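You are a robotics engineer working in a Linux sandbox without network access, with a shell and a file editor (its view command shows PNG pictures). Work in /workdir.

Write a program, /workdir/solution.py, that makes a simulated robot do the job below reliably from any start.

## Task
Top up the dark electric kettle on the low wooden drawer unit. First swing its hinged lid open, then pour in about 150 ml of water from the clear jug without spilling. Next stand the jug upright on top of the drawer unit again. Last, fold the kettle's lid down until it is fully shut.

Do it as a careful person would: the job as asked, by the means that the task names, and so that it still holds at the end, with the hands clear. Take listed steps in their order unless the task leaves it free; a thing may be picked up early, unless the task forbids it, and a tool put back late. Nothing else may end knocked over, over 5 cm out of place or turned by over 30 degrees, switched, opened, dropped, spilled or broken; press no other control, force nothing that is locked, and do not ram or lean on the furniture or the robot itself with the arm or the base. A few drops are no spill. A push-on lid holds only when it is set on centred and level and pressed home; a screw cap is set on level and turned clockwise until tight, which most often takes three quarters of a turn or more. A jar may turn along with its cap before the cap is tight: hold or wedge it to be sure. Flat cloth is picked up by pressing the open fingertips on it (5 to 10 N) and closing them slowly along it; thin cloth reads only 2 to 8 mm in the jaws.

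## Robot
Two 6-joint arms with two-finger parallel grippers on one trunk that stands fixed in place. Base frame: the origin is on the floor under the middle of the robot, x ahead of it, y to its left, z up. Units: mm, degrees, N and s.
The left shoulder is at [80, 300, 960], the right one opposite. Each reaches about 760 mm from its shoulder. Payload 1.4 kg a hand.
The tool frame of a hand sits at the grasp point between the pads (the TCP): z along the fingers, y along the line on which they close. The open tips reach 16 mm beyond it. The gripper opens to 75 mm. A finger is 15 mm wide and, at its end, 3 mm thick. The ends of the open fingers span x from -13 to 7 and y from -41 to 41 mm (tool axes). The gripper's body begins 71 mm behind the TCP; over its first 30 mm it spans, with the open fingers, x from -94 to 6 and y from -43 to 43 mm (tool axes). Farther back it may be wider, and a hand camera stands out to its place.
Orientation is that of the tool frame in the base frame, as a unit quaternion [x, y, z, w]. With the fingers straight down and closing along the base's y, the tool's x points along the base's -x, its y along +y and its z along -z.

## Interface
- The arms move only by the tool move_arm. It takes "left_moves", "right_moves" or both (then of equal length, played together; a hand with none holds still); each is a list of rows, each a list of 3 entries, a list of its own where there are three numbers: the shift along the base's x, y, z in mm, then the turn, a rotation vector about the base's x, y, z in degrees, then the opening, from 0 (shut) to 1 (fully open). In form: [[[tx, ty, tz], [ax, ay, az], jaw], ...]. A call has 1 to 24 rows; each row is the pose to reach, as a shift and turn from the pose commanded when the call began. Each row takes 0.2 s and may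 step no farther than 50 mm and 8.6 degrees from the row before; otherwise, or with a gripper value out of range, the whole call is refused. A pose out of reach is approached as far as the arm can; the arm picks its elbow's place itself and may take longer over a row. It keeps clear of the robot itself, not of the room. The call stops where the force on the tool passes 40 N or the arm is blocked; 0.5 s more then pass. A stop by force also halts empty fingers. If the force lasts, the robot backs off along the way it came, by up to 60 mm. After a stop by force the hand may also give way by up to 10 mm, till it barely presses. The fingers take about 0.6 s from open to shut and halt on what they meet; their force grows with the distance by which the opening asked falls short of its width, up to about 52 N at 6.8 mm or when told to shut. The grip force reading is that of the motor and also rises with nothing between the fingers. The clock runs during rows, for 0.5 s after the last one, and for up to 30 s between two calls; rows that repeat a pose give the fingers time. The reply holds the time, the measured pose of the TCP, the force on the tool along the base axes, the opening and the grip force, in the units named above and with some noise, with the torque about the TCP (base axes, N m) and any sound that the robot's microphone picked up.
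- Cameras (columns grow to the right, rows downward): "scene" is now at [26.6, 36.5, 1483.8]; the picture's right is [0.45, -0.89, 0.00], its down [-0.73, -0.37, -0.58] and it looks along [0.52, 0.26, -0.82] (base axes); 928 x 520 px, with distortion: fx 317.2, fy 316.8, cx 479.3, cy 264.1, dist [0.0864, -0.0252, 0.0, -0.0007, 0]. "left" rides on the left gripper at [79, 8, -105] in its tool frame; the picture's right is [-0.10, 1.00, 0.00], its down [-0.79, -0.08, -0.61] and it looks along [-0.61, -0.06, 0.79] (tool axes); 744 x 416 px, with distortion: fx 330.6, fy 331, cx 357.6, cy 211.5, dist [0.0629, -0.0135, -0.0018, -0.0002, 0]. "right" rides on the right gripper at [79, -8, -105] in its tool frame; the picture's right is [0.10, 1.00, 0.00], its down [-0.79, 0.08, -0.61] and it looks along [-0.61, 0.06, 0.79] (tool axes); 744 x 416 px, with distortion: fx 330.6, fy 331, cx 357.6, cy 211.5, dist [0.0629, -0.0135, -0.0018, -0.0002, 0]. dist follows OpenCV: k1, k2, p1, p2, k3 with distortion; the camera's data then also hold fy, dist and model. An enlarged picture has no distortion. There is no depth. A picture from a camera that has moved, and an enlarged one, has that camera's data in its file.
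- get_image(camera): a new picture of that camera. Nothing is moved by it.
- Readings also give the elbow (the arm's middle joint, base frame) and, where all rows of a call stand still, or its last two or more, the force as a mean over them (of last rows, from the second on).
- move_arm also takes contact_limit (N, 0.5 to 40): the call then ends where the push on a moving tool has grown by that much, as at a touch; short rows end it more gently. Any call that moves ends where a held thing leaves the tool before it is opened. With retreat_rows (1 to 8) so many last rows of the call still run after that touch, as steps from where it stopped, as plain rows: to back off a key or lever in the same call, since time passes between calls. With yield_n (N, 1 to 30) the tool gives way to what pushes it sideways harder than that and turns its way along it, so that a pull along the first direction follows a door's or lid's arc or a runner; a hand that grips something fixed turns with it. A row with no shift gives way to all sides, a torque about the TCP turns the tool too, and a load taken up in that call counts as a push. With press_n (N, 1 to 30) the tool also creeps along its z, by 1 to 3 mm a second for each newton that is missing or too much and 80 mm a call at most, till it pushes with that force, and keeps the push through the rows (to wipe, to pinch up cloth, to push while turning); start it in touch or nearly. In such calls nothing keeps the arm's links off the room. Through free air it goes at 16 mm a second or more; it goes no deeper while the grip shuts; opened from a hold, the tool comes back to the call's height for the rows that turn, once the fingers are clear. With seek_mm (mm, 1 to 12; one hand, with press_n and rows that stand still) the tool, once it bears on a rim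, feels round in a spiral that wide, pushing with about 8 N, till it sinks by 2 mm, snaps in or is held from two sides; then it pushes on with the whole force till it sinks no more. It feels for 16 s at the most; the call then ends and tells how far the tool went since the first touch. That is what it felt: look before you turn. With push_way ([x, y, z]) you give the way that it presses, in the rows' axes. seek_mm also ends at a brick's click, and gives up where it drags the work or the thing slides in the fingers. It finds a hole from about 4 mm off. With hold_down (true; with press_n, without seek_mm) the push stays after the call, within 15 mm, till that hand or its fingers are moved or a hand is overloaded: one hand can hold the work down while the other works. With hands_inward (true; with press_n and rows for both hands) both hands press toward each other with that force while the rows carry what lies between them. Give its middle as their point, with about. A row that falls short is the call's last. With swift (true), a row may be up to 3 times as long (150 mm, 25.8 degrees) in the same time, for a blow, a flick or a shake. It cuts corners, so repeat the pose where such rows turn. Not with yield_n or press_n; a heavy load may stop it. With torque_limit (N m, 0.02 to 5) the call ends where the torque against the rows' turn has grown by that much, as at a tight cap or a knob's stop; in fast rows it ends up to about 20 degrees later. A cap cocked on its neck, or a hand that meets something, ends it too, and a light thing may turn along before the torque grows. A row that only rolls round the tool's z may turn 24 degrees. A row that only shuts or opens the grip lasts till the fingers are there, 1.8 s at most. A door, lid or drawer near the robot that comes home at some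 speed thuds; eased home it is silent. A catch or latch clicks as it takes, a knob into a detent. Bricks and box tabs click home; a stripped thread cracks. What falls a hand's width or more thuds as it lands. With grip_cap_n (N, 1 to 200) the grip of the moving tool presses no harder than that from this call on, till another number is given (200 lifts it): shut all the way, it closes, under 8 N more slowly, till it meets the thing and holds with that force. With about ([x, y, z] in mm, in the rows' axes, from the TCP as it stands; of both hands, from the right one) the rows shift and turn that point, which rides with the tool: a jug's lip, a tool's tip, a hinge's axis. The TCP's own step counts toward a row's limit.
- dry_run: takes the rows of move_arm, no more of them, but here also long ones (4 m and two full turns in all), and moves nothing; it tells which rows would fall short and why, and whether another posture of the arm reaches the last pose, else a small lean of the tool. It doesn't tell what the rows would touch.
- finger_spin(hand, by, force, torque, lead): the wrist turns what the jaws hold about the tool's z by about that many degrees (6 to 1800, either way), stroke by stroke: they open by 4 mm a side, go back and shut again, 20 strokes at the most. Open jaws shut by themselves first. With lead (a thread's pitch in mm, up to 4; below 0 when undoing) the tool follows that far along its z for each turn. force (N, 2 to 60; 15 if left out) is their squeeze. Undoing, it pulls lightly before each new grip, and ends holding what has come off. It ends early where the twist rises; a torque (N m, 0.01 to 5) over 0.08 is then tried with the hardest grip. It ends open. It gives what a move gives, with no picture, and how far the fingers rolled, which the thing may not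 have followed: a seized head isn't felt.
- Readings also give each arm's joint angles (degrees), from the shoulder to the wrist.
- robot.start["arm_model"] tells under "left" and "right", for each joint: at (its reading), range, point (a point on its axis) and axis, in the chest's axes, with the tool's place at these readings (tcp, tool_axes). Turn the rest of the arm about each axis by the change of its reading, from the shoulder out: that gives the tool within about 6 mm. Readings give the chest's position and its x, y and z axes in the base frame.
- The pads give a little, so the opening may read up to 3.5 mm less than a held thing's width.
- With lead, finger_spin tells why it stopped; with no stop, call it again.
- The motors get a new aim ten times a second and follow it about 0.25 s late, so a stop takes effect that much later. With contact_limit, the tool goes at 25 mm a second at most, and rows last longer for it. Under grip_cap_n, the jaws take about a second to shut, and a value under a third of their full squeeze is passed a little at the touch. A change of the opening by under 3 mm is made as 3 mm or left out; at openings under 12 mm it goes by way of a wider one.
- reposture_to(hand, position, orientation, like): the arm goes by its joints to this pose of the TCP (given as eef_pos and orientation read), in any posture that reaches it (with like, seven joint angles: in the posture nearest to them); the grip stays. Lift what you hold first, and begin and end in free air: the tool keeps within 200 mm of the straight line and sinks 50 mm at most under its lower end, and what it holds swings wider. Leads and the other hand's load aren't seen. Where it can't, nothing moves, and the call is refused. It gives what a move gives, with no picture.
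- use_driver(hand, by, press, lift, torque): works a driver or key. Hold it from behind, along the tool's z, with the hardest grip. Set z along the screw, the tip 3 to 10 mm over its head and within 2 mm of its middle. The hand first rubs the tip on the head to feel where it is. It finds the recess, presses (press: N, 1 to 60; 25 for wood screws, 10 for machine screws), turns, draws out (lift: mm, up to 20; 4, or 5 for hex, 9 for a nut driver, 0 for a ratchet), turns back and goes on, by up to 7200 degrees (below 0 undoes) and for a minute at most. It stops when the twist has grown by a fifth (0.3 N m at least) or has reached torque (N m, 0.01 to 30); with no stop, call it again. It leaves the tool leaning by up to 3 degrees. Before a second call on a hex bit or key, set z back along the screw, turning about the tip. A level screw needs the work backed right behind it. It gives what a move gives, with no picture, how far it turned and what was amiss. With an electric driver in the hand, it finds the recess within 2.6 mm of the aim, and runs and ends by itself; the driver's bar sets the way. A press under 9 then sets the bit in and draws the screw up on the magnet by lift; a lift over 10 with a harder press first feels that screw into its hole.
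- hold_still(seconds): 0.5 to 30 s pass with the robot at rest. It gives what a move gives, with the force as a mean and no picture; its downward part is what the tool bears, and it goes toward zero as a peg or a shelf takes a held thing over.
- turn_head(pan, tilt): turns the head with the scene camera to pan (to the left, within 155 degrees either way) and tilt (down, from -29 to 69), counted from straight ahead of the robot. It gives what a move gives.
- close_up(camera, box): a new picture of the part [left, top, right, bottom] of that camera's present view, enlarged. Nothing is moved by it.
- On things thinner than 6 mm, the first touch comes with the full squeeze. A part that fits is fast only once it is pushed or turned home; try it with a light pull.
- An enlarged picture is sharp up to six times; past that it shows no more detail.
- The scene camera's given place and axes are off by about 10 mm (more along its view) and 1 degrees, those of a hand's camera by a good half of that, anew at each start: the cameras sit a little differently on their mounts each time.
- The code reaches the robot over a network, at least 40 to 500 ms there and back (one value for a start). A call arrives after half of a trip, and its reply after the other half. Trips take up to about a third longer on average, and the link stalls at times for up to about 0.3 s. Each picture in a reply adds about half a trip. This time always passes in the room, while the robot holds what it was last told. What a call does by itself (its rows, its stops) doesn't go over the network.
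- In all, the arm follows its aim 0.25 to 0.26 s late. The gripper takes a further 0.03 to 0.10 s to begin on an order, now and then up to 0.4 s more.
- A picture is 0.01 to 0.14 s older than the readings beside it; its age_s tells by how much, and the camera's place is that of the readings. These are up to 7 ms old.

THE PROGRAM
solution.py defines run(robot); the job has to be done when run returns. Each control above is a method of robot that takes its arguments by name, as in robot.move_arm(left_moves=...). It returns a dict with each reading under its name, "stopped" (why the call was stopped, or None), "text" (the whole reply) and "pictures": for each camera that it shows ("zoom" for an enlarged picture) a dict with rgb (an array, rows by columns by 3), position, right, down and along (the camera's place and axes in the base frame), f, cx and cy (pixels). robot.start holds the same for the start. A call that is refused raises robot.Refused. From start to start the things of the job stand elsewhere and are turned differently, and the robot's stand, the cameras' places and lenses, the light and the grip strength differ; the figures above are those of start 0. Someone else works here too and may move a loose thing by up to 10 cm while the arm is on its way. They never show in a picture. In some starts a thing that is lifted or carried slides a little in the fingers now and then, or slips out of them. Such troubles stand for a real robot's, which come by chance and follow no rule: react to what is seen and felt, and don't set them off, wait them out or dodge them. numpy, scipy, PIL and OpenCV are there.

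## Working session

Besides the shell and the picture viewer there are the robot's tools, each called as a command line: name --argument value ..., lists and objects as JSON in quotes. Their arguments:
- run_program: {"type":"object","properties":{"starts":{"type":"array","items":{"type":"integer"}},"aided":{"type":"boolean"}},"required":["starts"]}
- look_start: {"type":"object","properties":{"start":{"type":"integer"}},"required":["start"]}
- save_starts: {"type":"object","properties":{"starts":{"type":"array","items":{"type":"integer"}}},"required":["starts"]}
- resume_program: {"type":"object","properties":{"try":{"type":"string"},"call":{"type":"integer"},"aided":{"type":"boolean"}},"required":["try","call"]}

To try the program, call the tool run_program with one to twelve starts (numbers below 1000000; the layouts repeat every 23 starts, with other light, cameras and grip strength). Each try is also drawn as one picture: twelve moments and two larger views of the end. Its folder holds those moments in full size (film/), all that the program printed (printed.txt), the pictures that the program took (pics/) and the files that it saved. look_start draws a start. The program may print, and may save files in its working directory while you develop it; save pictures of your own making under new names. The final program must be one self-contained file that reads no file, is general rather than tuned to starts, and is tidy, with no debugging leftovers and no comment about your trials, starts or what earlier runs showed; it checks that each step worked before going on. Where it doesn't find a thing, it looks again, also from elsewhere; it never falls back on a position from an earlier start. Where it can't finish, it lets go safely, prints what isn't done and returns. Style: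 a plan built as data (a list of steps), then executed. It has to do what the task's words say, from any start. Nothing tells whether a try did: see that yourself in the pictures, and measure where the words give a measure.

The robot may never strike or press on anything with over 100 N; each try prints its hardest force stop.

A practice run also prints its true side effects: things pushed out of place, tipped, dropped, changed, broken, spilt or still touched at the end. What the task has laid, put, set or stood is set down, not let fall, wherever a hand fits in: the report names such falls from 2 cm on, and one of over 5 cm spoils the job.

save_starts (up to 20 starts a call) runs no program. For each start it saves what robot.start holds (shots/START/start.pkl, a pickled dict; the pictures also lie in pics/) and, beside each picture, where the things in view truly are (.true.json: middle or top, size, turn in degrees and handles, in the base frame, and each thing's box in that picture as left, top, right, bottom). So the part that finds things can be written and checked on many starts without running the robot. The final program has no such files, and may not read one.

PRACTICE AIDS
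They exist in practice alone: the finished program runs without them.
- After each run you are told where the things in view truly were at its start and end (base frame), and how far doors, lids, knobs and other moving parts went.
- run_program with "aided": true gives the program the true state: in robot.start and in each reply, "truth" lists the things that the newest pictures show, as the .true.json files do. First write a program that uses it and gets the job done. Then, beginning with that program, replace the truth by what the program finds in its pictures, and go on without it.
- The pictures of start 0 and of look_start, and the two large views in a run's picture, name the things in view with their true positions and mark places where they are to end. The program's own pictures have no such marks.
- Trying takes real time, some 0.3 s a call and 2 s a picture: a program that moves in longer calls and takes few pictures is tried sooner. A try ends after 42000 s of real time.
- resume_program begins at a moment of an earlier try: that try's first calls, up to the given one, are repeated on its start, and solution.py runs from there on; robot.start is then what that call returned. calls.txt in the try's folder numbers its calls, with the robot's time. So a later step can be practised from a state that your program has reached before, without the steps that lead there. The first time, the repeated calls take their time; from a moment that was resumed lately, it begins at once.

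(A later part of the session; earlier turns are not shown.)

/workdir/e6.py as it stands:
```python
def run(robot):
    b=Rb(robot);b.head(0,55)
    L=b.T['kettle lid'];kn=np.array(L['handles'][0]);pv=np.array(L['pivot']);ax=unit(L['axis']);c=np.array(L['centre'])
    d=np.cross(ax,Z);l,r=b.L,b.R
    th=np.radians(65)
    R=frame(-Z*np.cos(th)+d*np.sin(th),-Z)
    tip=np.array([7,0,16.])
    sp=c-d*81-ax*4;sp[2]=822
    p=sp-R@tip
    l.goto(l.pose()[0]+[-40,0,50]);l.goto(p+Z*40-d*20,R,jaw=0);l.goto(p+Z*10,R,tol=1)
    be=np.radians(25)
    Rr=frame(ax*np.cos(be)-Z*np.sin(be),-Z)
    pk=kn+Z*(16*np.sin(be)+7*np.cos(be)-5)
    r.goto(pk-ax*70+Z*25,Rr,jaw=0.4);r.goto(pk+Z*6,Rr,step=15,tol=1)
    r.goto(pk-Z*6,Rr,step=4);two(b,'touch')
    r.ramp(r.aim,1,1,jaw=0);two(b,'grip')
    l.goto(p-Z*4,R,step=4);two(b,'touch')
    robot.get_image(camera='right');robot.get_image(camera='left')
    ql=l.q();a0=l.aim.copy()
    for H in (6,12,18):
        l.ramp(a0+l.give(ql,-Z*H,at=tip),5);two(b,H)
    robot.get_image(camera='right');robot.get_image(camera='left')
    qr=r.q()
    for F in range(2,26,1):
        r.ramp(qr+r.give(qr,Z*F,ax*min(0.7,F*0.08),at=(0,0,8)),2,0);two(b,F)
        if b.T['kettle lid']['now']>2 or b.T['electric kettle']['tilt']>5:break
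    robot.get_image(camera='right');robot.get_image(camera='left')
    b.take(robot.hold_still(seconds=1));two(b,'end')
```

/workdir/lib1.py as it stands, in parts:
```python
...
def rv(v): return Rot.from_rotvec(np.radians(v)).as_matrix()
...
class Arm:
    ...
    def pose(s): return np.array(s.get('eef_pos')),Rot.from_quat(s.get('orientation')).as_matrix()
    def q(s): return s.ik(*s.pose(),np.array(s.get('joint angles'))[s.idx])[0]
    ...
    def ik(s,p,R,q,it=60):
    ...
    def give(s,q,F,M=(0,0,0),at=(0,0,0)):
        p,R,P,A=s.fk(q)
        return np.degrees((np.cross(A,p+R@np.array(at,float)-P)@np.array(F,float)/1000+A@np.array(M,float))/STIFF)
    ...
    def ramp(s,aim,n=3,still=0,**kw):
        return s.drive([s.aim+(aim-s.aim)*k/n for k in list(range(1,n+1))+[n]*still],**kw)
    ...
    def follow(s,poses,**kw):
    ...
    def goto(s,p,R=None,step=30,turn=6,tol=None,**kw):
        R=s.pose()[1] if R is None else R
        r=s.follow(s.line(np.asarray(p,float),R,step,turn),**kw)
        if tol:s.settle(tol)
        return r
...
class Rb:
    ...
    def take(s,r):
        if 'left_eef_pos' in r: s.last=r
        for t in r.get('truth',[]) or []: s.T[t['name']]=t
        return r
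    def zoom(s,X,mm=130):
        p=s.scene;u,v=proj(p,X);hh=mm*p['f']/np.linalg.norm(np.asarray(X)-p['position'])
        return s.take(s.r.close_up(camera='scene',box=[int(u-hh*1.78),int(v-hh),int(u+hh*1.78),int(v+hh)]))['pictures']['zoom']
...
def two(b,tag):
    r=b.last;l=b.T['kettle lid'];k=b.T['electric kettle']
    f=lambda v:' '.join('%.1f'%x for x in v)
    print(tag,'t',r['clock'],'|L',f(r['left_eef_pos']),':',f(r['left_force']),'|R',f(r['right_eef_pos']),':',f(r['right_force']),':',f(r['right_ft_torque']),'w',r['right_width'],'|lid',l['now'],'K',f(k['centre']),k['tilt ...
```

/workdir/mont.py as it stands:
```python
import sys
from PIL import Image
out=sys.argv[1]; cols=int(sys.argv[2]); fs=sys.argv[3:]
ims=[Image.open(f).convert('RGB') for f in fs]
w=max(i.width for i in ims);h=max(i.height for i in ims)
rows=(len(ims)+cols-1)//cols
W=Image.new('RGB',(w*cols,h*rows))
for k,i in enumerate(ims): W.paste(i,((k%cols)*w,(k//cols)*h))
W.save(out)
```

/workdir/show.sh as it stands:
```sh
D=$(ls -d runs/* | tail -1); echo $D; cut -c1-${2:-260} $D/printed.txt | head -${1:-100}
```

View /workdir/pics/a.png

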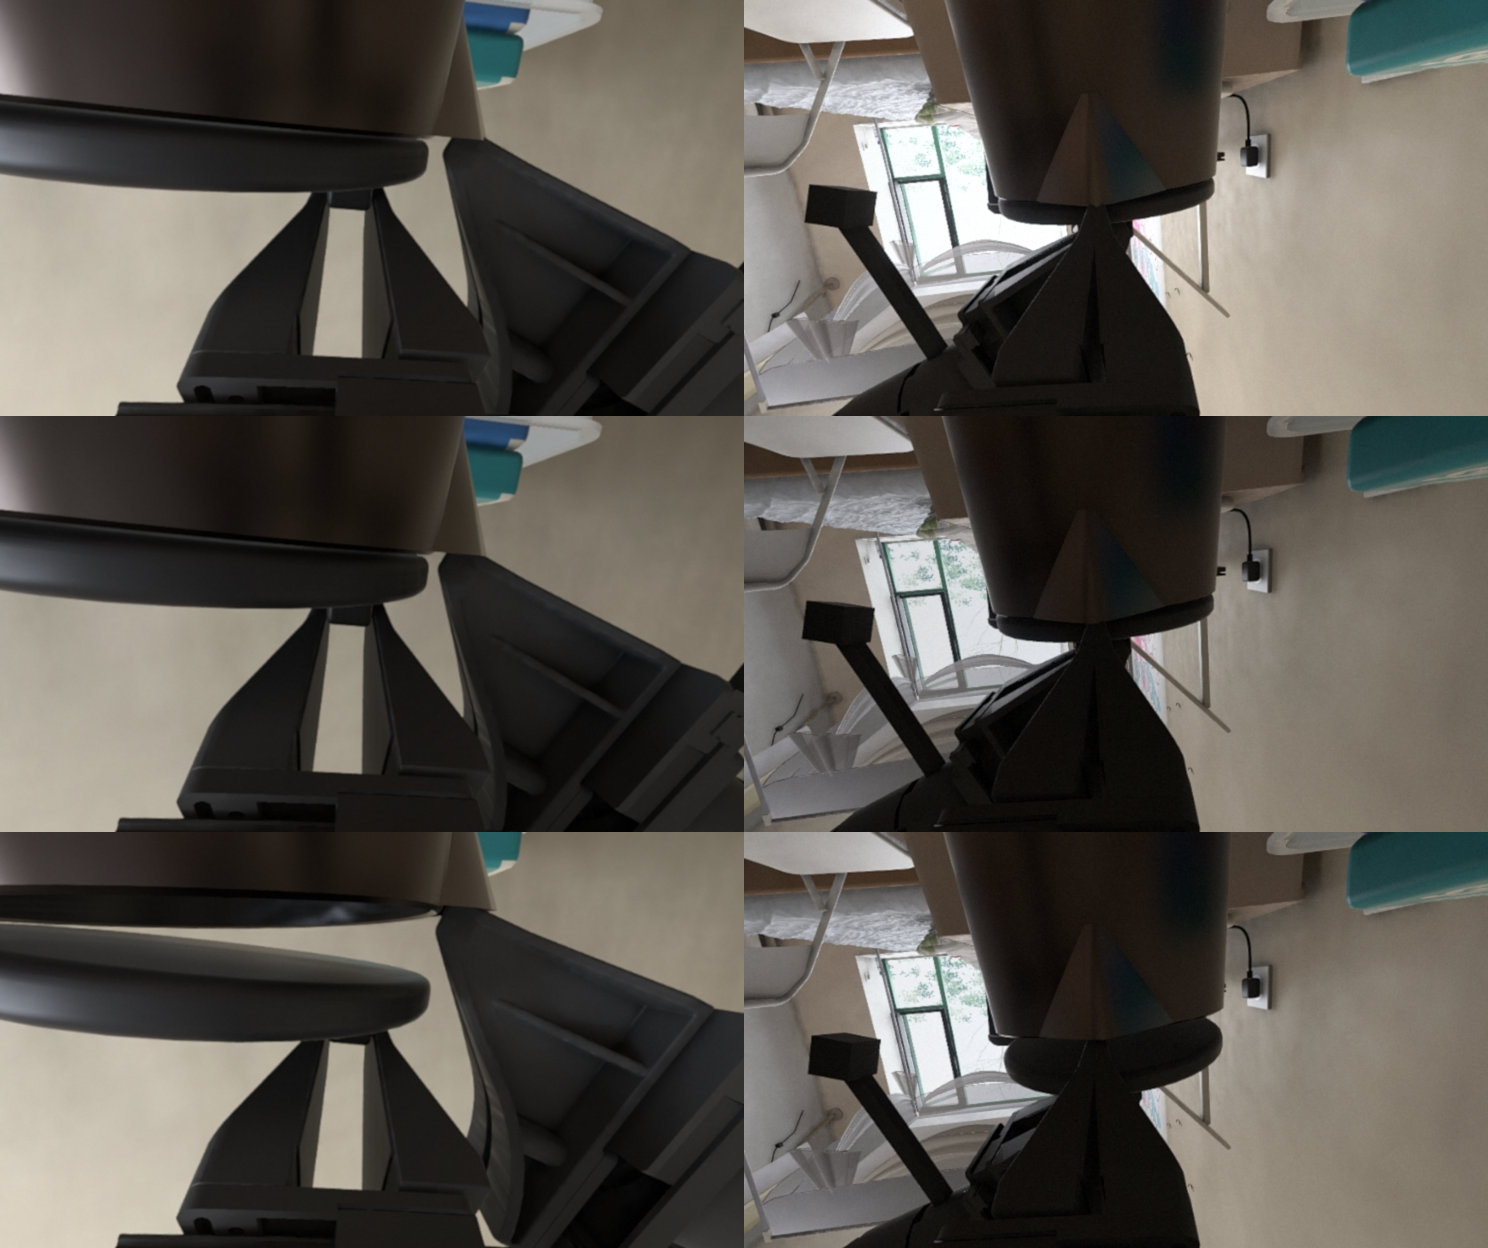

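```bash
cd /workdir; python3 - <<'E'
s=open('e6.py').read()
s=s[:s.index("    robot.get_image(camera='right');robot.get_image(camera='left')\n    ql")]
s+='''    ql=l.q();a0=l.aim.copy()
    l.ramp(a0+l.give(ql,-Z*18,at=tip),10)
    qr=r.q();p0,R0=r.pose()
    def ang():
        u=p0-pv;v=r.pose()[0]-pv;return np.degrees(np.arctan2(np.cross(u,v)@ax,u@v-(u@ax)*(v@ax)))
    for F in range(4,30,1):
        r.ramp(qr+r.give(qr,Z*F,ax*min(1.1,F*0.12),at=(0,0,8)),2,0)
        if b.T['kettle lid']['now']>2 or b.T['electric kettle']['tilt']>5:break
    two(b,'pop %d'%F)
    def arc(a): return pv+rv(ax*a)@(p0-pv),rv(ax*a)@R0
    a=ang()+3
    r.ramp(r.ik(*arc(a),r.q())[0],5,grip_cap_n=25);two(b,'relax %.1f'%a)
    l.ramp(a0,8);two(b,'left off')
    l.goto(p+Z*10-d*50,R)
    for a in (20,30,40,50,60,70,80,85,88):
        r.follow([arc(x) for x in np.linspace(ang(),a,4)[1:]]);two(b,'%d %.1f'%(a,ang()))
        if a==40:
            r.ramp(r.aim,1,2,jaw=0.6);b.take(robot.hold_still(seconds=1));two(b,'let go')
            r.ramp(r.aim,1,2,jaw=0)
    r.ramp(r.aim,1,2,jaw=0.4);two(b,'open')
    pe,Re=r.pose()
    r.goto(pe-Re[:,2]*60,Re)
    b.take(robot.hold_still(seconds=2));two(b,'end');b.zoom(c+Z*30,150);robot.get_image(camera='right');robot.get_image(camera='left')
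    r.goto(pe,Re,step=15,tol=1);r.ramp(r.aim,1,2,jaw=0);two(b,'grip')
    for a in (70,50,30,15,8,4,0,-3):
        r.follow([arc(x) for x in np.linspace(ang(),a,6)[1:]]);two(b,'%d %.1f'%(a,ang()))
    qr=r.q()
    for F in range(4,26,3):
        r.ramp(qr+r.give(qr,-Z*F,at=(0,0,8)),3,0);two(b,F)
    r.ramp(qr,8);r.ramp(r.aim,1,2,jaw=0.4);r.goto(pk+Z*30-ax*30,Rr);two(b,'end')
'''
open('e6.py','w').write(s)
E
cat lib1.py e6.py > solution.py
```

```text
(no output)
```

run_program --starts '[0]' --aided true

```text
start 0: the program ran to its end; ended at 94 s after 69 calls; force stops 0; side effects: none; picture: runs/012_start0/film.png
truly, at the start (base frame, mm): kettle lid middle [533.0, -17.0, 830.0], turned to -0.0 degrees (shut 0.0, open 85.0); water jug middle [382.0, 80.0, 660.0], turned 54.0 degrees; electric kettle middle [551.0, -32.0, 719.0], turned -40.0 degrees; pedestal top top [607.0, 49.0, 600.0], turned -45.0 degrees; tissue pack middle [590.0, 187.0, 761.0], turned -137.0 degrees; tissue pack middle [590.0, 187.0, 726.0], turned -133.0 degrees; tissue pack middle [590.0, 187.0, 691.0], turned -137.0 degrees; tissue pack middle [590.0, 187.0, 656.0], turned -133.0 degrees; cup lid middle [700.0, -403.0, 894.0], turned -135.0 degrees; clear tub middle [598.0, 202.0, 670.0], turned -135.0 degrees; takeaway cup middle [700.0, -403.0, 805.0], turned -135.0 degrees; tissue pack middle [590.0, 187.0, 621.0], turned -137.0 degrees; small card box middle [757.0, -304.0, 767.0], turned -105.0 degrees; pedestal key middle [550.0, -234.0, 538.0], turned -135.0 degrees; pedestal lock middle [565.0, -222.0, 538.0], turned to 90.0 degrees (shut 0.0, open 90.0); kettle switch middle [617.0, -88.0, 639.0], turned to 0.0 degrees (shut 0.0, open 14.0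)
truly, at the end (base frame, mm): kettle lid middle [532.0, -18.0, 830.0], turned to -0.0 degrees (shut 0.0, open 85.0); water jug middle [382.0, 80.0, 660.0], turned 54.0 degrees; electric kettle middle [551.0, -32.0, 719.0], turned -39.0 degrees; tissue pack middle [590.0, 187.0, 761.0], turned -137.0 degrees; tissue pack middle [590.0, 187.0, 726.0], turned -133.0 degrees; tissue pack middle [590.0, 187.0, 691.0], turned -137.0 degrees; kettle base middle [534.0, -18.0, 611.0], turned -40.0 degrees; clear tub middle [598.0, 202.0, 670.0], turned -135.0 degrees; pedestal top drawer middle [553.0, -5.0, 488.0], slid to 0.0 (shut 0.0, open 330.0); kettle base cord middle [777.0, 14.0, 615.0]; pedestal lock middle [565.0, -222.0, 538.0], turned to 90.0 degrees (shut 0.0, open 90.0); pedestal key middle [550.0, -234.0, 538.0], turned -135.0 degrees; small card box middle [757.0, -304.0, 767.0], turned -105.0 degrees; kettle base plug middle [875.0, 98.0, 720.0], turned -45.0 degrees; cup lid middle [700.0, -403.0, 894.0], turned -135.0 degrees
truly, parts that move: kettle lid turns from 0 (shut) to 85 (open) degrees: -0 at the start, -0 to 39.3 on the way, -0 at the end; pedestal lock turns from 0 (shut) to 90 (open) degrees: 90 at the start, 90 to 90 on the way, 90 at the end; kettle switch turns from 0 (shut) to 14 (open) degrees: 0 at the start, 0 to 0 on the way, 0 at the end; pedestal top drawer slides from 0 (shut) to 330 (open) mm: 0 at the start, 0 to 0 on the way, 0 at the end; desk lamp head turns from 0 (shut) to 60 (open) degrees: 48 at the start, 48 to 48 on the way, 48 at the end; desk lamp power button slides from 0 (shut) to 2 (open) mm: -0 at the start, -0 to -0 on the way, -0 at the end
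0.1 w 0.0 |lid 2.6 K 550.0 -32.0 720.0 1
50 49.5 t 70.0 |L 422.2 70.7 847.1 : 3.0 -2.3 -1.2 |R 541.7 -22.3 920.1 : 4.7 1.1 -2.2 : 0.1 -0.0 0.1 w 0.0 |lid 2.6 K 550.0 -32.0 720.0 1
30 29.7 t 71.6 |L 422.2 70.7 847.1 : 2.0 -2.6 -1.5 |R 519.8 -4.2 896.3 : 4.8 1.4 -1.7 : 0.1 0.1 0.0 w 0.0 |lid 2.6 K 550.0 -32.0 720.0 1
15 14.7 t 73.2 |L 422.2 70.7 847.1 : 2.2 -2.2 -2.8 |R 508.9 5.9 872.1 : 4.0 1.2 0.8 : -0.0 0.1 0.0 w 0.0 |lid 2.6 K 550.0 -32.0 720.0 1
8 9.5 t 74.8 |L 422.2 70.7 847.1 : 1.7 -3.3 -2.2 |R 507.4 9.5 863.0 : -0.5 -1.2 1.9 : 0.0 0.1 0.0 w 0.0 |lid 2.5 K 550.0 -32.0 720.0 1
4 9.1 t 76.4 |L 422.2 70.7 847.1 : 2.4 -1.7 -2.8 |R 508.5 12.5 862.4 : 1.4 -0.9 3.8 : -0.0 0.1 0.0 w 0.0 |lid 2.5 K 550.0 -32.0 720.0 1
0 8.4 t 78.0 |L 422.2 70.7 847.1 : 1.9 -2.6 -1.1 |R 510.1 14.4 861.1 : 0.9 -0.4 4.4 : 0.0 0.1 -0.0 w 0.0 |lid 2.4 K 550.0 -32.0 720.0 1
-3 8.0 t 79.6 |L 422.2 70.7 847.1 : 2.2 -2.3 -2.5 |R 510.3 15.5 860.5 : -0.5 -1.6 4.4 : 0.0 0.1 0.0 w 0.0 |lid 2.3 K 550.0 -32.0 720.0 1
4 t 80.8 |L 422.2 70.7 847.1 : 2.2 -2.4 -1.5 |R 510.8 14.2 860.0 : 0.4 1.4 3.1 : 0.1 -0.1 -0.0 w 0.0 |lid 2.2 K 550.0 -32.0 720.0 1
7 t 82.0 |L 422.2 70.7 847.1 : 2.2 -2.9 -3.1 |R 509.9 14.4 858.4 : 1.8 2.6 6.2 : -0.0 -0.1 -0.1 w 0.0 |lid 2.1 K 550.0 -32.0 720.0 1
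10 t 83.2 |L 422.2 70.7 847.1 : 2.2 -1.9 -2.3 |R 508.7 14.1 856.0 : 0.3 -0.1 9.1 : 0.1 -0.0 0.0 w 0.0 |lid 1.7 K 550.0 -32.0 720.0 1
13 t 84.4 |L 422.2 70.7 847.1 : 1.8 -2.2 -2.4 |R 508.2 13.4 851.6 : 2.8 3.2 9.2 : 0.1 -0.1 0.0 w 0.0 |lid -0.0 K 550.0 -32.0 720.0 1 heard: click
16 t 85.6 |L 422.2 70.7 847.1 : 3.0 -3.3 -1.8 |R 505.1 13.5 848.3 : 5.7 3.0 11.1 : 0.1 0.0 0.0 w 0.0 |lid -0.0 K 550.0 -32.0 720.0 1
19 t 86.8 |L 422.2 70.7 847.1 : 2.0 -2.1 -1.7 |R 505.6 11.7 847.4 : 3.4 2.0 15.4 : 0.1 -0.2 -0.1 w 0.0 |lid -0.0 K 550.0 -32.0 720.0 1
22 t 88.0 |L 422.2 70.7 847.1 : 2.2 -1.6 -2.0 |R 505.2 11.6 845.9 : 1.3 1.7 18.6 : 0.1 -0.2 -0.1 w 0.0 |lid -0.0 K 550.0 -32.0 720.0 1
STOP stopped in row 3 (right hand): the arm was blocked (hand on something outside); the commanded pose is now the measured one
25 t 89.7 |L 422.0 70.3 846.9 : 0.3 0.7 -1.1 |R 511.1 15.4 855.3 : -5.4 -3.8 6.9 : 0.3 -0.3 -0.1 w 0.0 |lid -0.0 K 551.0 -32.0 719.0 0 stops so far: 1 stopped in row 3 (right hand): the arm was blocked (hand on something outside); the commanded pose is now the measured one
end t 94.3 |L 422.0 70.3 846.9 : -0.5 0.5 -0.5 |R 475.2 -17.6 867.1 : 5.2 3.3 -2.9 : 0.0 -0.1 -0.1 w 29.9 |lid -0.0 K 551.0 -32.0 719.0 0 stops so far: 1
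```

```bash
cd /workdir; bash show.sh 22; D=$(ls -d runs/* | tail -1);  python3 mont.py pics/a.png 2 $(ls $D/pics/*.png | grep -v -e 000_ -e scene | tail -3)
```

```text
runs/012_start0
touch t 19.4 |L 458.6 38.9 845.1 : 1.3 -1.7 -2.7 |R 501.1 11.2 845.6 : -1.0 -1.3 4.0 : -0.0 0.1 -0.0 w 29.6 |lid -0.0 K 551.0 -32.0 719.0 0
grip t 20.6 |L 458.6 38.9 845.1 : 1.3 -1.3 -1.7 |R 502.1 10.3 845.8 : 0.8 -0.7 1.4 : -0.0 0.1 0.1 w 14.5 |lid 0.0 K 550.0 -32.0 720.0 0
touch t 22.0 |L 459.9 36.8 834.6 : 1.9 -0.4 2.5 |R 502.1 10.3 845.8 : -0.4 0.4 2.1 : -0.1 0.1 0.1 w 14.5 |lid 0.0 K 550.0 -32.0 720.0 0
pop 10 t 31.5 |L 455.2 40.1 823.9 : 0.9 0.0 19.2 |R 503.7 12.5 854.7 : -0.6 -3.1 -5.8 : -0.4 0.5 0.0 w 14.5 |lid 3.5 K 550.0 -32.0 720.0 1
relax 7.7 t 33.1 |L 455.4 40.2 824.0 : 0.9 0.1 18.0 |R 506.2 8.2 856.8 : -1.8 -0.2 -1.5 : -0.1 -0.4 -0.3 w 14.5 |lid 6.1 K 550.0 -32.0 720.0 1
left off t 35.3 |L 461.0 37.2 834.2 : 0.3 -0.7 -1.0 |R 506.1 8.2 856.9 : -2.7 -0.9 -1.7 : -0.1 -0.5 -0.3 w 14.5 |lid 6.0 K 550.0 -32.0 720.0 1
20 20.0 t 37.5 |L 422.2 70.7 847.1 : 2.8 -2.3 -2.0 |R 513.5 1.8 880.3 : -4.3 -0.6 1.3 : -0.0 -0.2 -0.1 w 14.5 |lid 19.4 K 550.0 -32.0 720.0 1
30 30.3 t 38.7 |L 422.2 70.7 847.1 : 2.3 -2.4 -2.6 |R 521.3 -5.3 896.3 : -3.4 -0.2 -0.1 : -0.0 -0.1 0.0 w 14.5 |lid 29.3 K 550.0 -32.0 720.0 1
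40 40.6 t 39.9 |L 422.2 70.7 847.1 : 1.5 -2.4 -3.0 |R 531.2 -14.0 910.2 : -5.8 -0.8 1.4 : -0.0 -0.2 -0.1 w 14.5 |lid 39.3 K 550.0 -32.0 720.0 1
let go t 43.8 |L 422.2 70.7 847.1 : 2.0 -2.7 -2.9 |R 530.9 -12.8 910.7 : 0.4 0.1 0.1 : 0.0 0.0 0.0 w 44.7 |lid 2.6 K 550.0 -32.0 720.0 1
50 50.0 t 47.9 |L 422.2 70.7 847.1 : 1.5 -2.5 -2.2 |R 541.9 -22.0 922.1 : -3.9 0.2 2.6 : -0.1 0.0 -0.0 w 0.0 |lid 2.6 K 550.0 -32.0 720.0 1
60 59.6 t 49.0 |L 422.2 70.7 847.1 : 3.3 -2.6 -1.9 |R 554.5 -32.5 930.2 : -6.2 -1.0 0.7 : -0.0 0.0 -0.0 w 0.0 |lid 2.6 K 550.0 -32.0 720.0 1
70 69.3 t 50.3 |L 422.2 70.7 847.1 : 2.0 -2.8 -2.9 |R 567.9 -44.0 935.1 : -4.2 -0.7 1.2 : -0.0 0.0 -0.0 w 0.0 |lid 2.6 K 550.0 -32.0 720.0 1
80 79.8 t 51.5 |L 422.2 70.7 847.1 : 2.6 -2.5 -1.3 |R 583.5 -56.2 937.8 : -9.4 -0.7 2.5 : -0.0 -0.1 -0.1 w 0.0 |lid 2.6 K 550.0 -32.0 720.0 1
85 84.3 t 52.8 |L 422.2 70.7 847.1 : 1.6 -1.5 -2.6 |R 590.0 -61.6 938.1 : -1.0 -0.6 -0.8 : -0.0 -0.1 -0.0 w 0.0 |lid 2.6 K 550.0 -32.0 720.0 1
88 88.0 t 54.0 |L 422.2 70.7 847.1 : 1.8 -1.9 -1.8 |R 595.1 -66.6 937.6 : -3.2 0.1 1.3 : -0.1 0.0 -0.0 w 0.0 |lid 2.6 K 550.0 -32.0 720.0 1
open t 56.2 |L 422.2 70.7 847.1 : 1.8 -2.3 -1.7 |R 594.6 -65.4 937.3 : 0.7 -0.6 0.2 : -0.0 -0.0 0.0 w 29.9 |lid 2.6 K 550.0 -32.0 720.0 1
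end t 60.0 |L 422.2 70.7 847.1 : 2.4 -2.3 -2.2 |R 579.5 -123.4 934.9 : 2.9 1.3 -1.8 : -0.0 0.1 -0.0 w 29.9 |lid 2.6 K 550.0 -32.0 720.0 1
grip t 66.8 |L 422.2 70.7 847.1 : 2.1 -2.1 -3.4 |R 595.1 -65.5 937.4 : 0.9 0.0 -2.0 : 0.0 0.0 -0.0 w 0.0 |lid 2.6 K 550.0 -32.0 720.0 1
70 70.0 t 68.4 |L 422.2 70.7 847.1 : 2.8 -1.5 -1.7 |R 568.6 -45.7 934.1 : 4.6 0.9 -2.8 : 0.0 -0.0 0.1 w 0.0 |lid 2.6 K 550.0 -32.0 720.0 1
50 49.5 t 70.0 |L 422.2 70.7 847.1 : 3.0 -2.3 -1.2 |R 541.7 -22.3 920.1 : 4.7 1.1 -2.2 : 0.1 -0.0 0.1 w 0.0 |lid 2.6 K 550.0 -32.0 720.0 1
30 29.7 t 71.6 |L 422.2 70.7 847.1 : 2.0 -2.6 -1.5 |R 519.8 -4.2 896.3 : 4.8 1.4 -1.7 : 0.1 0.1 0.0 w 0.0 |lid 2.6 K 550.0 -32.0 720.0 1
```

View /workdir/pics/a.png

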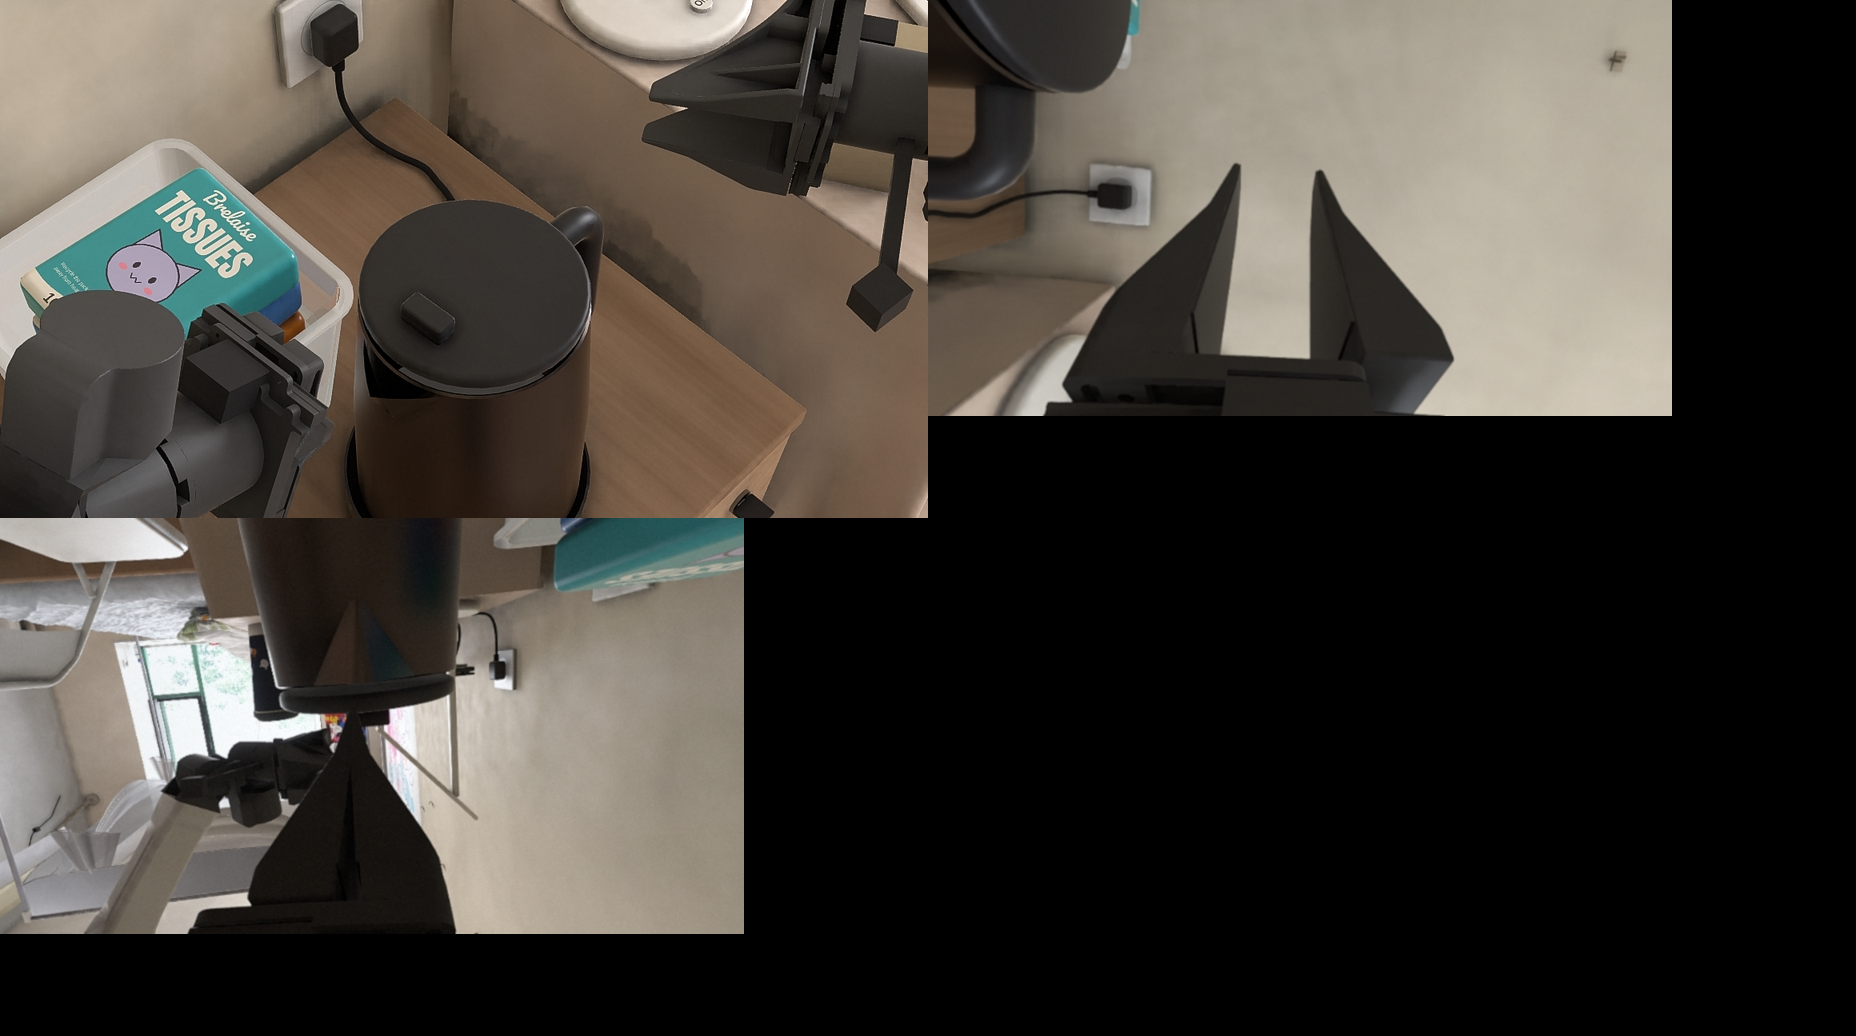

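```bash
cd /workdir; python3 - <<'E'
s=open('e6.py').read()
s=s[:s.index("    for a in (20,30,40")]
s=s.replace(";two(b,'touch')","").replace(";two(b,'grip')","").replace(";two(b,'left off')","")
s+='''    for a in (20,40,60,75,85,90):
        r.follow([arc(x) for x in np.linspace(ang(),a,5)[1:]]);two(b,'%d %.1f'%(a,ang()))
    for a in (85,80,75,70,65):
        r.follow([arc(x) for x in np.linspace(ang(),a,4)[1:]]);two(b,'%d %.1f'%(a,ang()))
        r.ramp(r.aim,1,2,jaw=0.6);b.take(robot.hold_still(seconds=2));print('  let go',b.T['kettle lid']['now'])
        if b.T['kettle lid']['now']<50:break
        r.ramp(r.aim,1,2,jaw=0)
'''
open('e7.py','w').write(s)
E
cat lib1.py e7.py > solution.py
```

```text
(no output)
```

run_program --starts '[0,1,7]' --aided true

```text
start 0: the program ran to its end; ended at 84 s after 51 calls; force stops 0; side effects: kettle lid is still touched; picture: runs/013_start0/film.png
truly, at the start (base frame, mm): kettle lid middle [533.0, -17.0, 830.0], turned to -0.0 degrees (shut 0.0, open 85.0); water jug middle [382.0, 80.0, 660.0], turned 54.0 degrees; electric kettle middle [551.0, -32.0, 719.0], turned -40.0 degrees; pedestal top top [607.0, 49.0, 600.0], turned -45.0 degrees; tissue pack middle [590.0, 187.0, 761.0], turned -137.0 degrees; tissue pack middle [590.0, 187.0, 726.0], turned -133.0 degrees; tissue pack middle [590.0, 187.0, 691.0], turned -137.0 degrees; tissue pack middle [590.0, 187.0, 656.0], turned -133.0 degrees; cup lid middle [700.0, -403.0, 894.0], turned -135.0 degrees; clear tub middle [598.0, 202.0, 670.0], turned -135.0 degrees; takeaway cup middle [700.0, -403.0, 805.0], turned -135.0 degrees; tissue pack middle [590.0, 187.0, 621.0], turned -137.0 degrees; small card box middle [757.0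, -304.0, 767.0], turned -105.0 degrees; pedestal key middle [550.0, -234.0, 538.0], turned -135.0 degrees; pedestal lock middle [565.0, -222.0, 538.0], turned to 90.0 degrees (shut 0.0, open 90.0); kettle switch middle [617.0, -88.0, 639.0], turned to 0.0 degrees (shut 0.0, open 14.0)
truly, at the end (base frame, mm): kettle lid middle [564.0, -42.0, 890.0], turned to 64.0 degrees (shut 0.0, open 85.0); water jug middle [382.0, 80.0, 660.0], turned 54.0 degrees; electric kettle middle [551.0, -32.0, 719.0], turned -40.0 degrees; pedestal top top [607.0, 49.0, 600.0], turned -45.0 degrees; tissue pack middle [590.0, 187.0, 761.0], turned -137.0 degrees; tissue pack middle [590.0, 187.0, 726.0], turned -133.0 degrees; tissue pack middle [590.0, 187.0, 691.0], turned -137.0 degrees; kettle base middle [534.0, -18.0, 611.0], turned -40.0 degrees; tissue pack middle [590.0, 187.0, 656.0], turned -133.0 degrees; clear tub middle [598.0, 202.0, 670.0], turned -135.0 degrees; tissue pack middle [590.0, 187.0, 621.0], turned -137.0 degrees; small card box middle [757.0, -304.0, 767.0], turned -105.0 degrees; desk lamp head middle [894.0, -188.0, 1045.0], turned to 48.0 degrees (shut 0.0, open 60.0); pedestal top drawer middle [553.0, -5.0, 488.0], slid to 0.0 (shut 0.0, open 330.0); cup lid middle [700.0, -403.0, 894.0], turned -135.0 degrees; kettle base cord middle [777.0, 14.0, 615.0]
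truly, parts that move: kettle lid turns from 0 (shut) to 85 (open) degrees: -0 at the start, -0 to 85 on the way, 64 at the end; pedestal lock turns from 0 (shut) to 90 (open) degrees: 90 at the start, 90 to 90 on the way, 90 at the end; kettle switch turns from 0 (shut) to 14 (open) degrees: 0 at the start, 0 to 0 on the way, 0 at the end; pedestal top drawer slides from 0 (shut) to 330 (open) mm: 0 at the start, 0 to 0 on the way, 0 at the end; desk lamp head turns from 0 (shut) to 60 (open) degrees: 48 at the start, 48 to 48 on the way, 48 at the end; desk lamp power button slides from 0 (shut) to 2 (open) mm: -0 at the start, -0 to -0 on the way, -0 at the end
pop 10 t 29.6 |L 455.1 41.0 824.4 : 0.0 -0.5 18.3 |R 504.3 11.6 858.5 : 0.1 -3.7 -5.0 : -0.3 0.4 0.2 w 14.5 |lid 5.6 K 550.0 -32.0 720.0 1
relax 9.5 t 31.2 |L 455.2 40.9 824.4 : 0.2 -0.7 17.6 |R 507.0 7.0 860.4 : -3.5 0.4 0.3 : -0.2 -0.3 -0.4 w 14.5 |lid 8.0 K 550.0 -32.0 720.0 1
20 19.8 t 35.8 |L 422.4 69.3 846.7 : 2.0 -1.9 -3.0 |R 513.1 1.0 880.1 : -3.4 -0.2 0.5 : -0.1 -0.2 -0.2 w 14.5 |lid 19.1 K 550.0 -32.0 720.0 1
40 41.0 t 37.2 |L 422.4 69.3 846.7 : 2.8 -2.2 -1.6 |R 531.9 -15.2 910.5 : -9.4 -2.6 3.0 : -0.3 -0.1 -0.2 w 14.8 |lid 39.7 K 550.0 -32.0 720.0 1
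60 61.3 t 38.7 |L 422.4 69.3 846.7 : 1.3 -2.0 -1.8 |R 556.5 -36.3 929.8 : -11.1 -1.6 3.0 : -0.2 -0.1 -0.2 w 14.5 |lid 59.5 K 550.0 -32.0 720.0 1
75 76.3 t 40.1 |L 422.4 69.3 846.7 : 1.8 -1.4 -1.9 |R 577.3 -54.0 936.4 : -7.1 -1.2 1.7 : -0.1 0.0 -0.1 w 14.5 |lid 74.7 K 550.0 -32.0 720.0 1
85 86.9 t 41.5 |L 422.4 69.3 846.7 : 2.0 -3.0 -1.7 |R 592.2 -67.1 936.7 : 1.4 0.6 0.2 : -0.2 0.1 -0.0 w 14.5 |lid 84.8 K 550.0 -32.0 720.0 1
90 90.4 t 42.9 |L 422.4 69.3 846.7 : 3.0 -1.7 -2.0 |R 597.1 -71.2 934.6 : -6.5 0.2 1.0 : -0.4 -0.2 -0.2 w 14.8 |lid 85.0 K 551.0 -32.0 719.0 1
85 86.9 t 44.1 |L 422.4 69.3 846.7 : 1.8 -2.9 -2.8 |R 592.6 -66.5 936.0 : 7.2 0.5 -3.5 : -0.1 0.0 0.1 w 14.5 |lid 83.5 K 551.0 -32.0 719.0 1
  let go 83.3
80 81.7 t 52.2 |L 422.4 69.3 846.7 : 2.4 -1.6 -1.4 |R 585.3 -60.3 936.2 : 7.3 -0.2 0.4 : -0.2 0.1 0.2 w 14.8 |lid 78.4 K 551.0 -32.0 719.0 1
  let go 78.4
75 77.1 t 60.2 |L 422.4 69.3 846.7 : 2.6 -3.1 -2.5 |R 578.4 -54.9 935.8 : 6.8 0.6 -2.3 : -0.1 0.1 -0.0 w 14.5 |lid 73.9 K 551.0 -32.0 719.0 1
  let go 73.9
70 71.7 t 68.4 |L 422.4 69.3 846.7 : 1.7 -1.9 -2.0 |R 570.8 -48.5 934.9 : 9.3 1.3 -2.1 : -0.1 0.1 -0.0 w 14.5 |lid 68.7 K 551.0 -32.0 719.0 1
  let go 68.7
65 66.9 t 76.6 |L 422.4 69.3 846.7 : 2.1 -2.3 -3.3 |R 564.1 -42.7 932.8 : 5.7 0.3 -0.1 : -0.1 -0.0 -0.1 w 14.5 |lid 63.9 K 551.0 -32.0 719.0 1
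  let go 64.0

start 1: the program ran to its end; ended at 93 s after 51 calls; force stops 0; side effects: kettle lid is still touched; picture: runs/013_start1/film.png
truly, at the start (base frame, mm): kettle lid middle [603.0, -17.0, 830.0], turned to -0.0 degrees (shut 0.0, open 85.0); water jug middle [459.0, 77.0, 660.0], turned -139.0 degrees; electric kettle middle [621.0, -32.0, 719.0], turned -40.0 degrees; tissue pack middle [661.0, 187.0, 761.0], turned -137.0 degrees; tissue pack middle [661.0, 187.0, 726.0], turned -133.0 degrees; tissue pack middle [661.0, 187.0, 691.0], turned -137.0 degrees; tissue pack middle [661.0, 187.0, 656.0], turned -133.0 degrees; clear tub middle [668.0, 202.0, 670.0], turned -135.0 degrees; cup lid middle [771.0, -403.0, 894.0], turned -135.0 degrees; takeaway cup middle [771.0, -403.0, 805.0], turned -135.0 degrees; pedestal key middle [621.0, -234.0, 538.0], turned -135.0 degrees; pedestal lock middle [636.0, -222.0, 538.0], turned to 90.0 degrees (shut 0.0, open 90.0); small card box middle [827.0, -304.0, 767.0], turned -105.0 degrees; kettle base middle [605.0, -18.0, 611.0], turned -40.0 degrees
truly, at the end (base frame, mm): kettle lid middle [634.0, -42.0, 889.0], turned to 63.0 degrees (shut 0.0, open 85.0); water jug middle [459.0, 77.0, 660.0], turned -139.0 degrees; electric kettle middle [622.0, -31.0, 719.0], turned -39.0 degrees; tissue pack middle [661.0, 187.0, 761.0], turned -137.0 degrees; tissue pack middle [661.0, 187.0, 726.0], turned -133.0 degrees; tissue pack middle [661.0, 187.0, 691.0], turned -137.0 degrees; kettle base middle [605.0, -18.0, 611.0], turned -40.0 degrees; clear tub middle [668.0, 202.0, 670.0], turned -135.0 degrees; small card box middle [827.0, -304.0, 767.0], turned -105.0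 degrees; desk lamp head middle [965.0, -188.0, 1045.0], turned to 48.0 degrees (shut 0.0, open 60.0); pedestal top drawer middle [624.0, -5.0, 488.0], slid to 0.0 (shut 0.0, open 330.0); kettle base cord middle [848.0, 14.0, 615.0]; cup lid middle [771.0, -403.0, 894.0], turned -135.0 degrees; kettle base plug middle [946.0, 98.0, 720.0], turned -45.0 degrees; desk lamp middle [986.0, -166.0, 912.0], turned -45.0 degrees; takeaway cup middle [771.0, -403.0, 805.0], turned -135.0 degrees
truly, parts that move: kettle lid turns from 0 (shut) to 85 (open) degrees: -0 at the start, -0 to 85 on the way, 63 at the end; pedestal lock turns from 0 (shut) to 90 (open) degrees: 90 at the start, 90 to 90 on the way, 90 at the end; pedestal top drawer slides from 0 (shut) to 330 (open) mm: 0 at the start, 0 to 0 on the way, 0 at the end; desk lamp power button slides from 0 (shut) to 2 (open) mm: -0 at the start, -0 to -0 on the way, -0 at the end; desk lamp head turns from 0 (shut) to 60 (open) degrees: 48 at the start, 48 to 48 on the way, 48 at the end
pop 10 t 34.0 |L 527.1 40.3 824.3 : -0.6 0.2 18.8 |R 571.1 18.6 869.0 : -2.3 -2.0 -8.8 : 0.2 0.2 0.1 w 14.3 |lid 4.3 K 621.0 -32.0 720.0 1
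relax 8.8 t 35.8 |L 527.0 39.9 824.3 : 0.0 0.5 17.1 |R 573.4 13.8 872.2 : -0.6 -0.1 0.0 : 0.2 -0.1 -0.1 w 14.5 |lid 8.0 K 621.0 -32.0 720.0 1
20 18.6 t 41.0 |L 489.6 71.4 844.3 : 3.4 -1.6 -2.6 |R 580.2 7.3 891.8 : -7.6 -1.4 0.7 : 0.0 -0.1 -0.2 w 14.5 |lid 19.3 K 622.0 -31.0 720.0 1
40 37.6 t 42.6 |L 489.6 71.4 844.3 : 3.4 -2.1 -2.6 |R 599.7 -9.6 921.4 : -14.1 -2.7 1.7 : 0.0 -0.1 -0.3 w 14.5 |lid 39.4 K 622.0 -31.0 720.0 1
60 56.9 t 44.5 |L 489.6 71.4 844.3 : 3.4 -2.6 -2.5 |R 626.1 -32.1 941.0 : -16.3 -2.5 1.0 : 0.1 0.0 -0.2 w 14.5 |lid 59.9 K 622.0 -31.0 720.0 1
75 71.3 t 46.2 |L 489.6 71.4 844.3 : 3.1 -2.8 -1.4 |R 648.5 -50.6 947.5 : -4.2 0.7 1.6 : -0.1 0.2 -0.0 w 14.5 |lid 74.8 K 622.0 -31.0 720.0 1
85 79.0 t 47.9 |L 489.6 71.4 844.3 : 2.5 -1.6 -1.9 |R 663.7 -57.5 949.2 : -9.3 0.4 3.8 : -0.0 -0.1 0.1 w 14.5 |lid 84.1 K 622.0 -31.0 720.0 1
IK 2.7478884795531755
IK 7.504975070806552
90 84.2 t 49.5 |L 489.6 71.4 844.3 : 1.9 -1.6 -2.4 |R 667.6 -69.6 947.6 : 6.1 0.8 -0.1 : -0.5 0.1 -0.1 w 14.5 |lid 85.0 K 622.0 -33.0 720.0 1
85 80.5 t 50.9 |L 489.6 71.4 844.3 : 3.0 -1.4 -2.9 |R 665.2 -60.5 948.3 : -3.7 2.2 2.4 : 0.1 0.0 0.1 w 14.5 |lid 83.5 K 622.0 -31.0 719.0 1
  let go 83.4
80 79.4 t 59.3 |L 489.6 71.4 844.3 : 3.6 -3.2 -2.7 |R 661.2 -61.7 948.2 : 12.0 0.9 -0.2 : -0.1 0.2 0.1 w 14.7 |lid 79.9 K 622.0 -31.0 719.0 1
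  let go 80.0
75 74.4 t 68.1 |L 489.6 71.4 844.3 : 3.0 -1.8 -1.9 |R 653.0 -55.1 949.4 : -11.8 -3.2 0.5 : 0.2 -0.1 -0.0 w 14.3 |lid 75.9 K 622.0 -31.0 719.0 0
  let go 75.8
70 69.6 t 76.7 |L 489.6 71.4 844.3 : 2.9 -1.8 -1.7 |R 646.4 -47.2 949.9 : 4.7 0.5 1.1 : -0.1 0.1 -0.0 w 14.3 |lid 70.7 K 622.0 -31.0 719.0 0
  let go 70.7
65 65.0 t 85.3 |L 489.6 71.4 844.3 : 3.4 -2.2 -2.3 |R 639.3 -40.6 948.0 : 10.0 1.1 0.4 : -0.0 0.1 0.0 w 14.3 |lid 66.0 K 622.0 -31.0 719.0 0
  let go 66.0

start 7: the program crashed; ended at 27 s after 16 calls; force stops 0; side effects: kettle lid is still touched; picture: runs/013_start7/film.png
truly, at the start (base frame, mm): kettle lid middle [568.0, 19.0, 830.0], turned to -0.0 degrees (shut 0.0, open 85.0); water jug middle [431.0, 117.0, 660.0], turned 40.0 degrees; electric kettle middle [586.0, 4.0, 719.0], turned -40.0 degrees; tissue pack middle [626.0, 223.0, 761.0], turned -137.0 degrees; tissue pack middle [626.0, 223.0, 726.0], turned -133.0 degrees; tissue pack middle [626.0, 223.0, 691.0], turned -137.0 degrees; tissue pack middle [626.0, 223.0, 656.0], turned -133.0 degrees; clear tub middle [633.0, 237.0, 670.0], turned -135.0 degrees; cup lid middle [735.0, -368.0, 894.0], turned -135.0 degrees; takeaway cup middle [735.0, -368.0, 805.0], turned -135.0 degrees; tissue pack middle [626.0, 223.0, 621.0], turned -137.0 degrees; pedestal key middle [586.0, -199.0, 538.0], turned -135.0 degrees; small card box middle [792.0, -269.0, 767.0], turned -105.0 degrees; pedestal lock middle [601.0, -187.0, 538.0], turned to 90.0 degrees (shut 0.0, open 90.0); kettle base middle [569.0, 18.0, 611.0], turned -40.0 degrees
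truly, at the end (base frame, mm): kettle lid middle [594.0, 45.0, 838.0], turned to -0.0 degrees (shut 0.0, open 85.0); water jug middle [431.0, 117.0, 660.0], turned 40.0 degrees; electric kettle middle [598.0, 16.0, 729.0], turned -42.0 degrees; tissue pack middle [626.0, 223.0, 761.0], turned -137.0 degrees; tissue pack middle [626.0, 223.0, 726.0], turned -133.0 degrees; kettle switch middle [653.0, -51.0, 648.0], turned to -0.0 degrees (shut 0.0, open 14.0); kettle base middle [569.0, 18.0, 612.0], turned -40.0 degrees; tissue pack middle [626.0, 223.0, 691.0], turned -137.0 degrees; tissue pack middle [626.0, 223.0, 656.0], turned -133.0 degrees; clear tub middle [633.0, 237.0, 670.0], turned -135.0 degrees; kettle base cord middle [813.0, 49.0, 615.0]; pedestal top drawer middle [588.0, 30.0, 488.0], slid to 0.0 (shut 0.0, open 330.0); kettle base plug middle [911.0, 133.0, 720.0], turned -45.0 degrees; small card box middle [792.0, -269.0, 767.0], turned -105.0 degrees; pedestal key middle [586.0, -199.0, 538.0], turned -135.0 degrees; desk lamp power button middle [919.0, -163.0, 746.0], slid to -0.0 (shut 0.0, open 2.0)
truly, parts that move: kettle lid turns from 0 (shut) to 85 (open) degrees: -0 at the start, -0 to -0 on the way, -0 at the end; pedestal lock turns from 0 (shut) to 90 (open) degrees: 90 at the start, 90 to 90 on the way, 90 at the end; pedestal top drawer slides from 0 (shut) to 330 (open) mm: 0 at the start, 0 to 0 on the way, 0 at the end; kettle switch turns from 0 (shut) to 14 (open) degrees: -0 at the start, -0 to -0 on the way, -0 at the end; desk lamp power button slides from 0 (shut) to 2 (open) mm: -0 at the start, -0 to -0 on the way, -0 at the end
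Traceback (most recent call last):
  File "solution.py", line 125, in run
    r.goto(pk-Z*6,Rr,step=4)
    ~~~~~~^^^^^^^^^^^^^^^^^^
  File "solution.py", line 82, in goto
    r=s.follow(s.line(np.asarray(p,float),R,step,turn),**kw)
  File "solution.py", line 79, in follow
    return s.drive(aims,**kw)
           ~~~~~~~^^^^^^^^^^^
  File "solution.py", line 60, in drive
    r=s.b.take(s.b.r.move_arm(**{s.side+'_moves':rows},**kw))
               ~~~~~~~~~~~~~~^^^^^^^^^^^^^^^^^^^^^^^^^^^^^^^
Refused: row 1 steps farther than a row can; nothing moved
```

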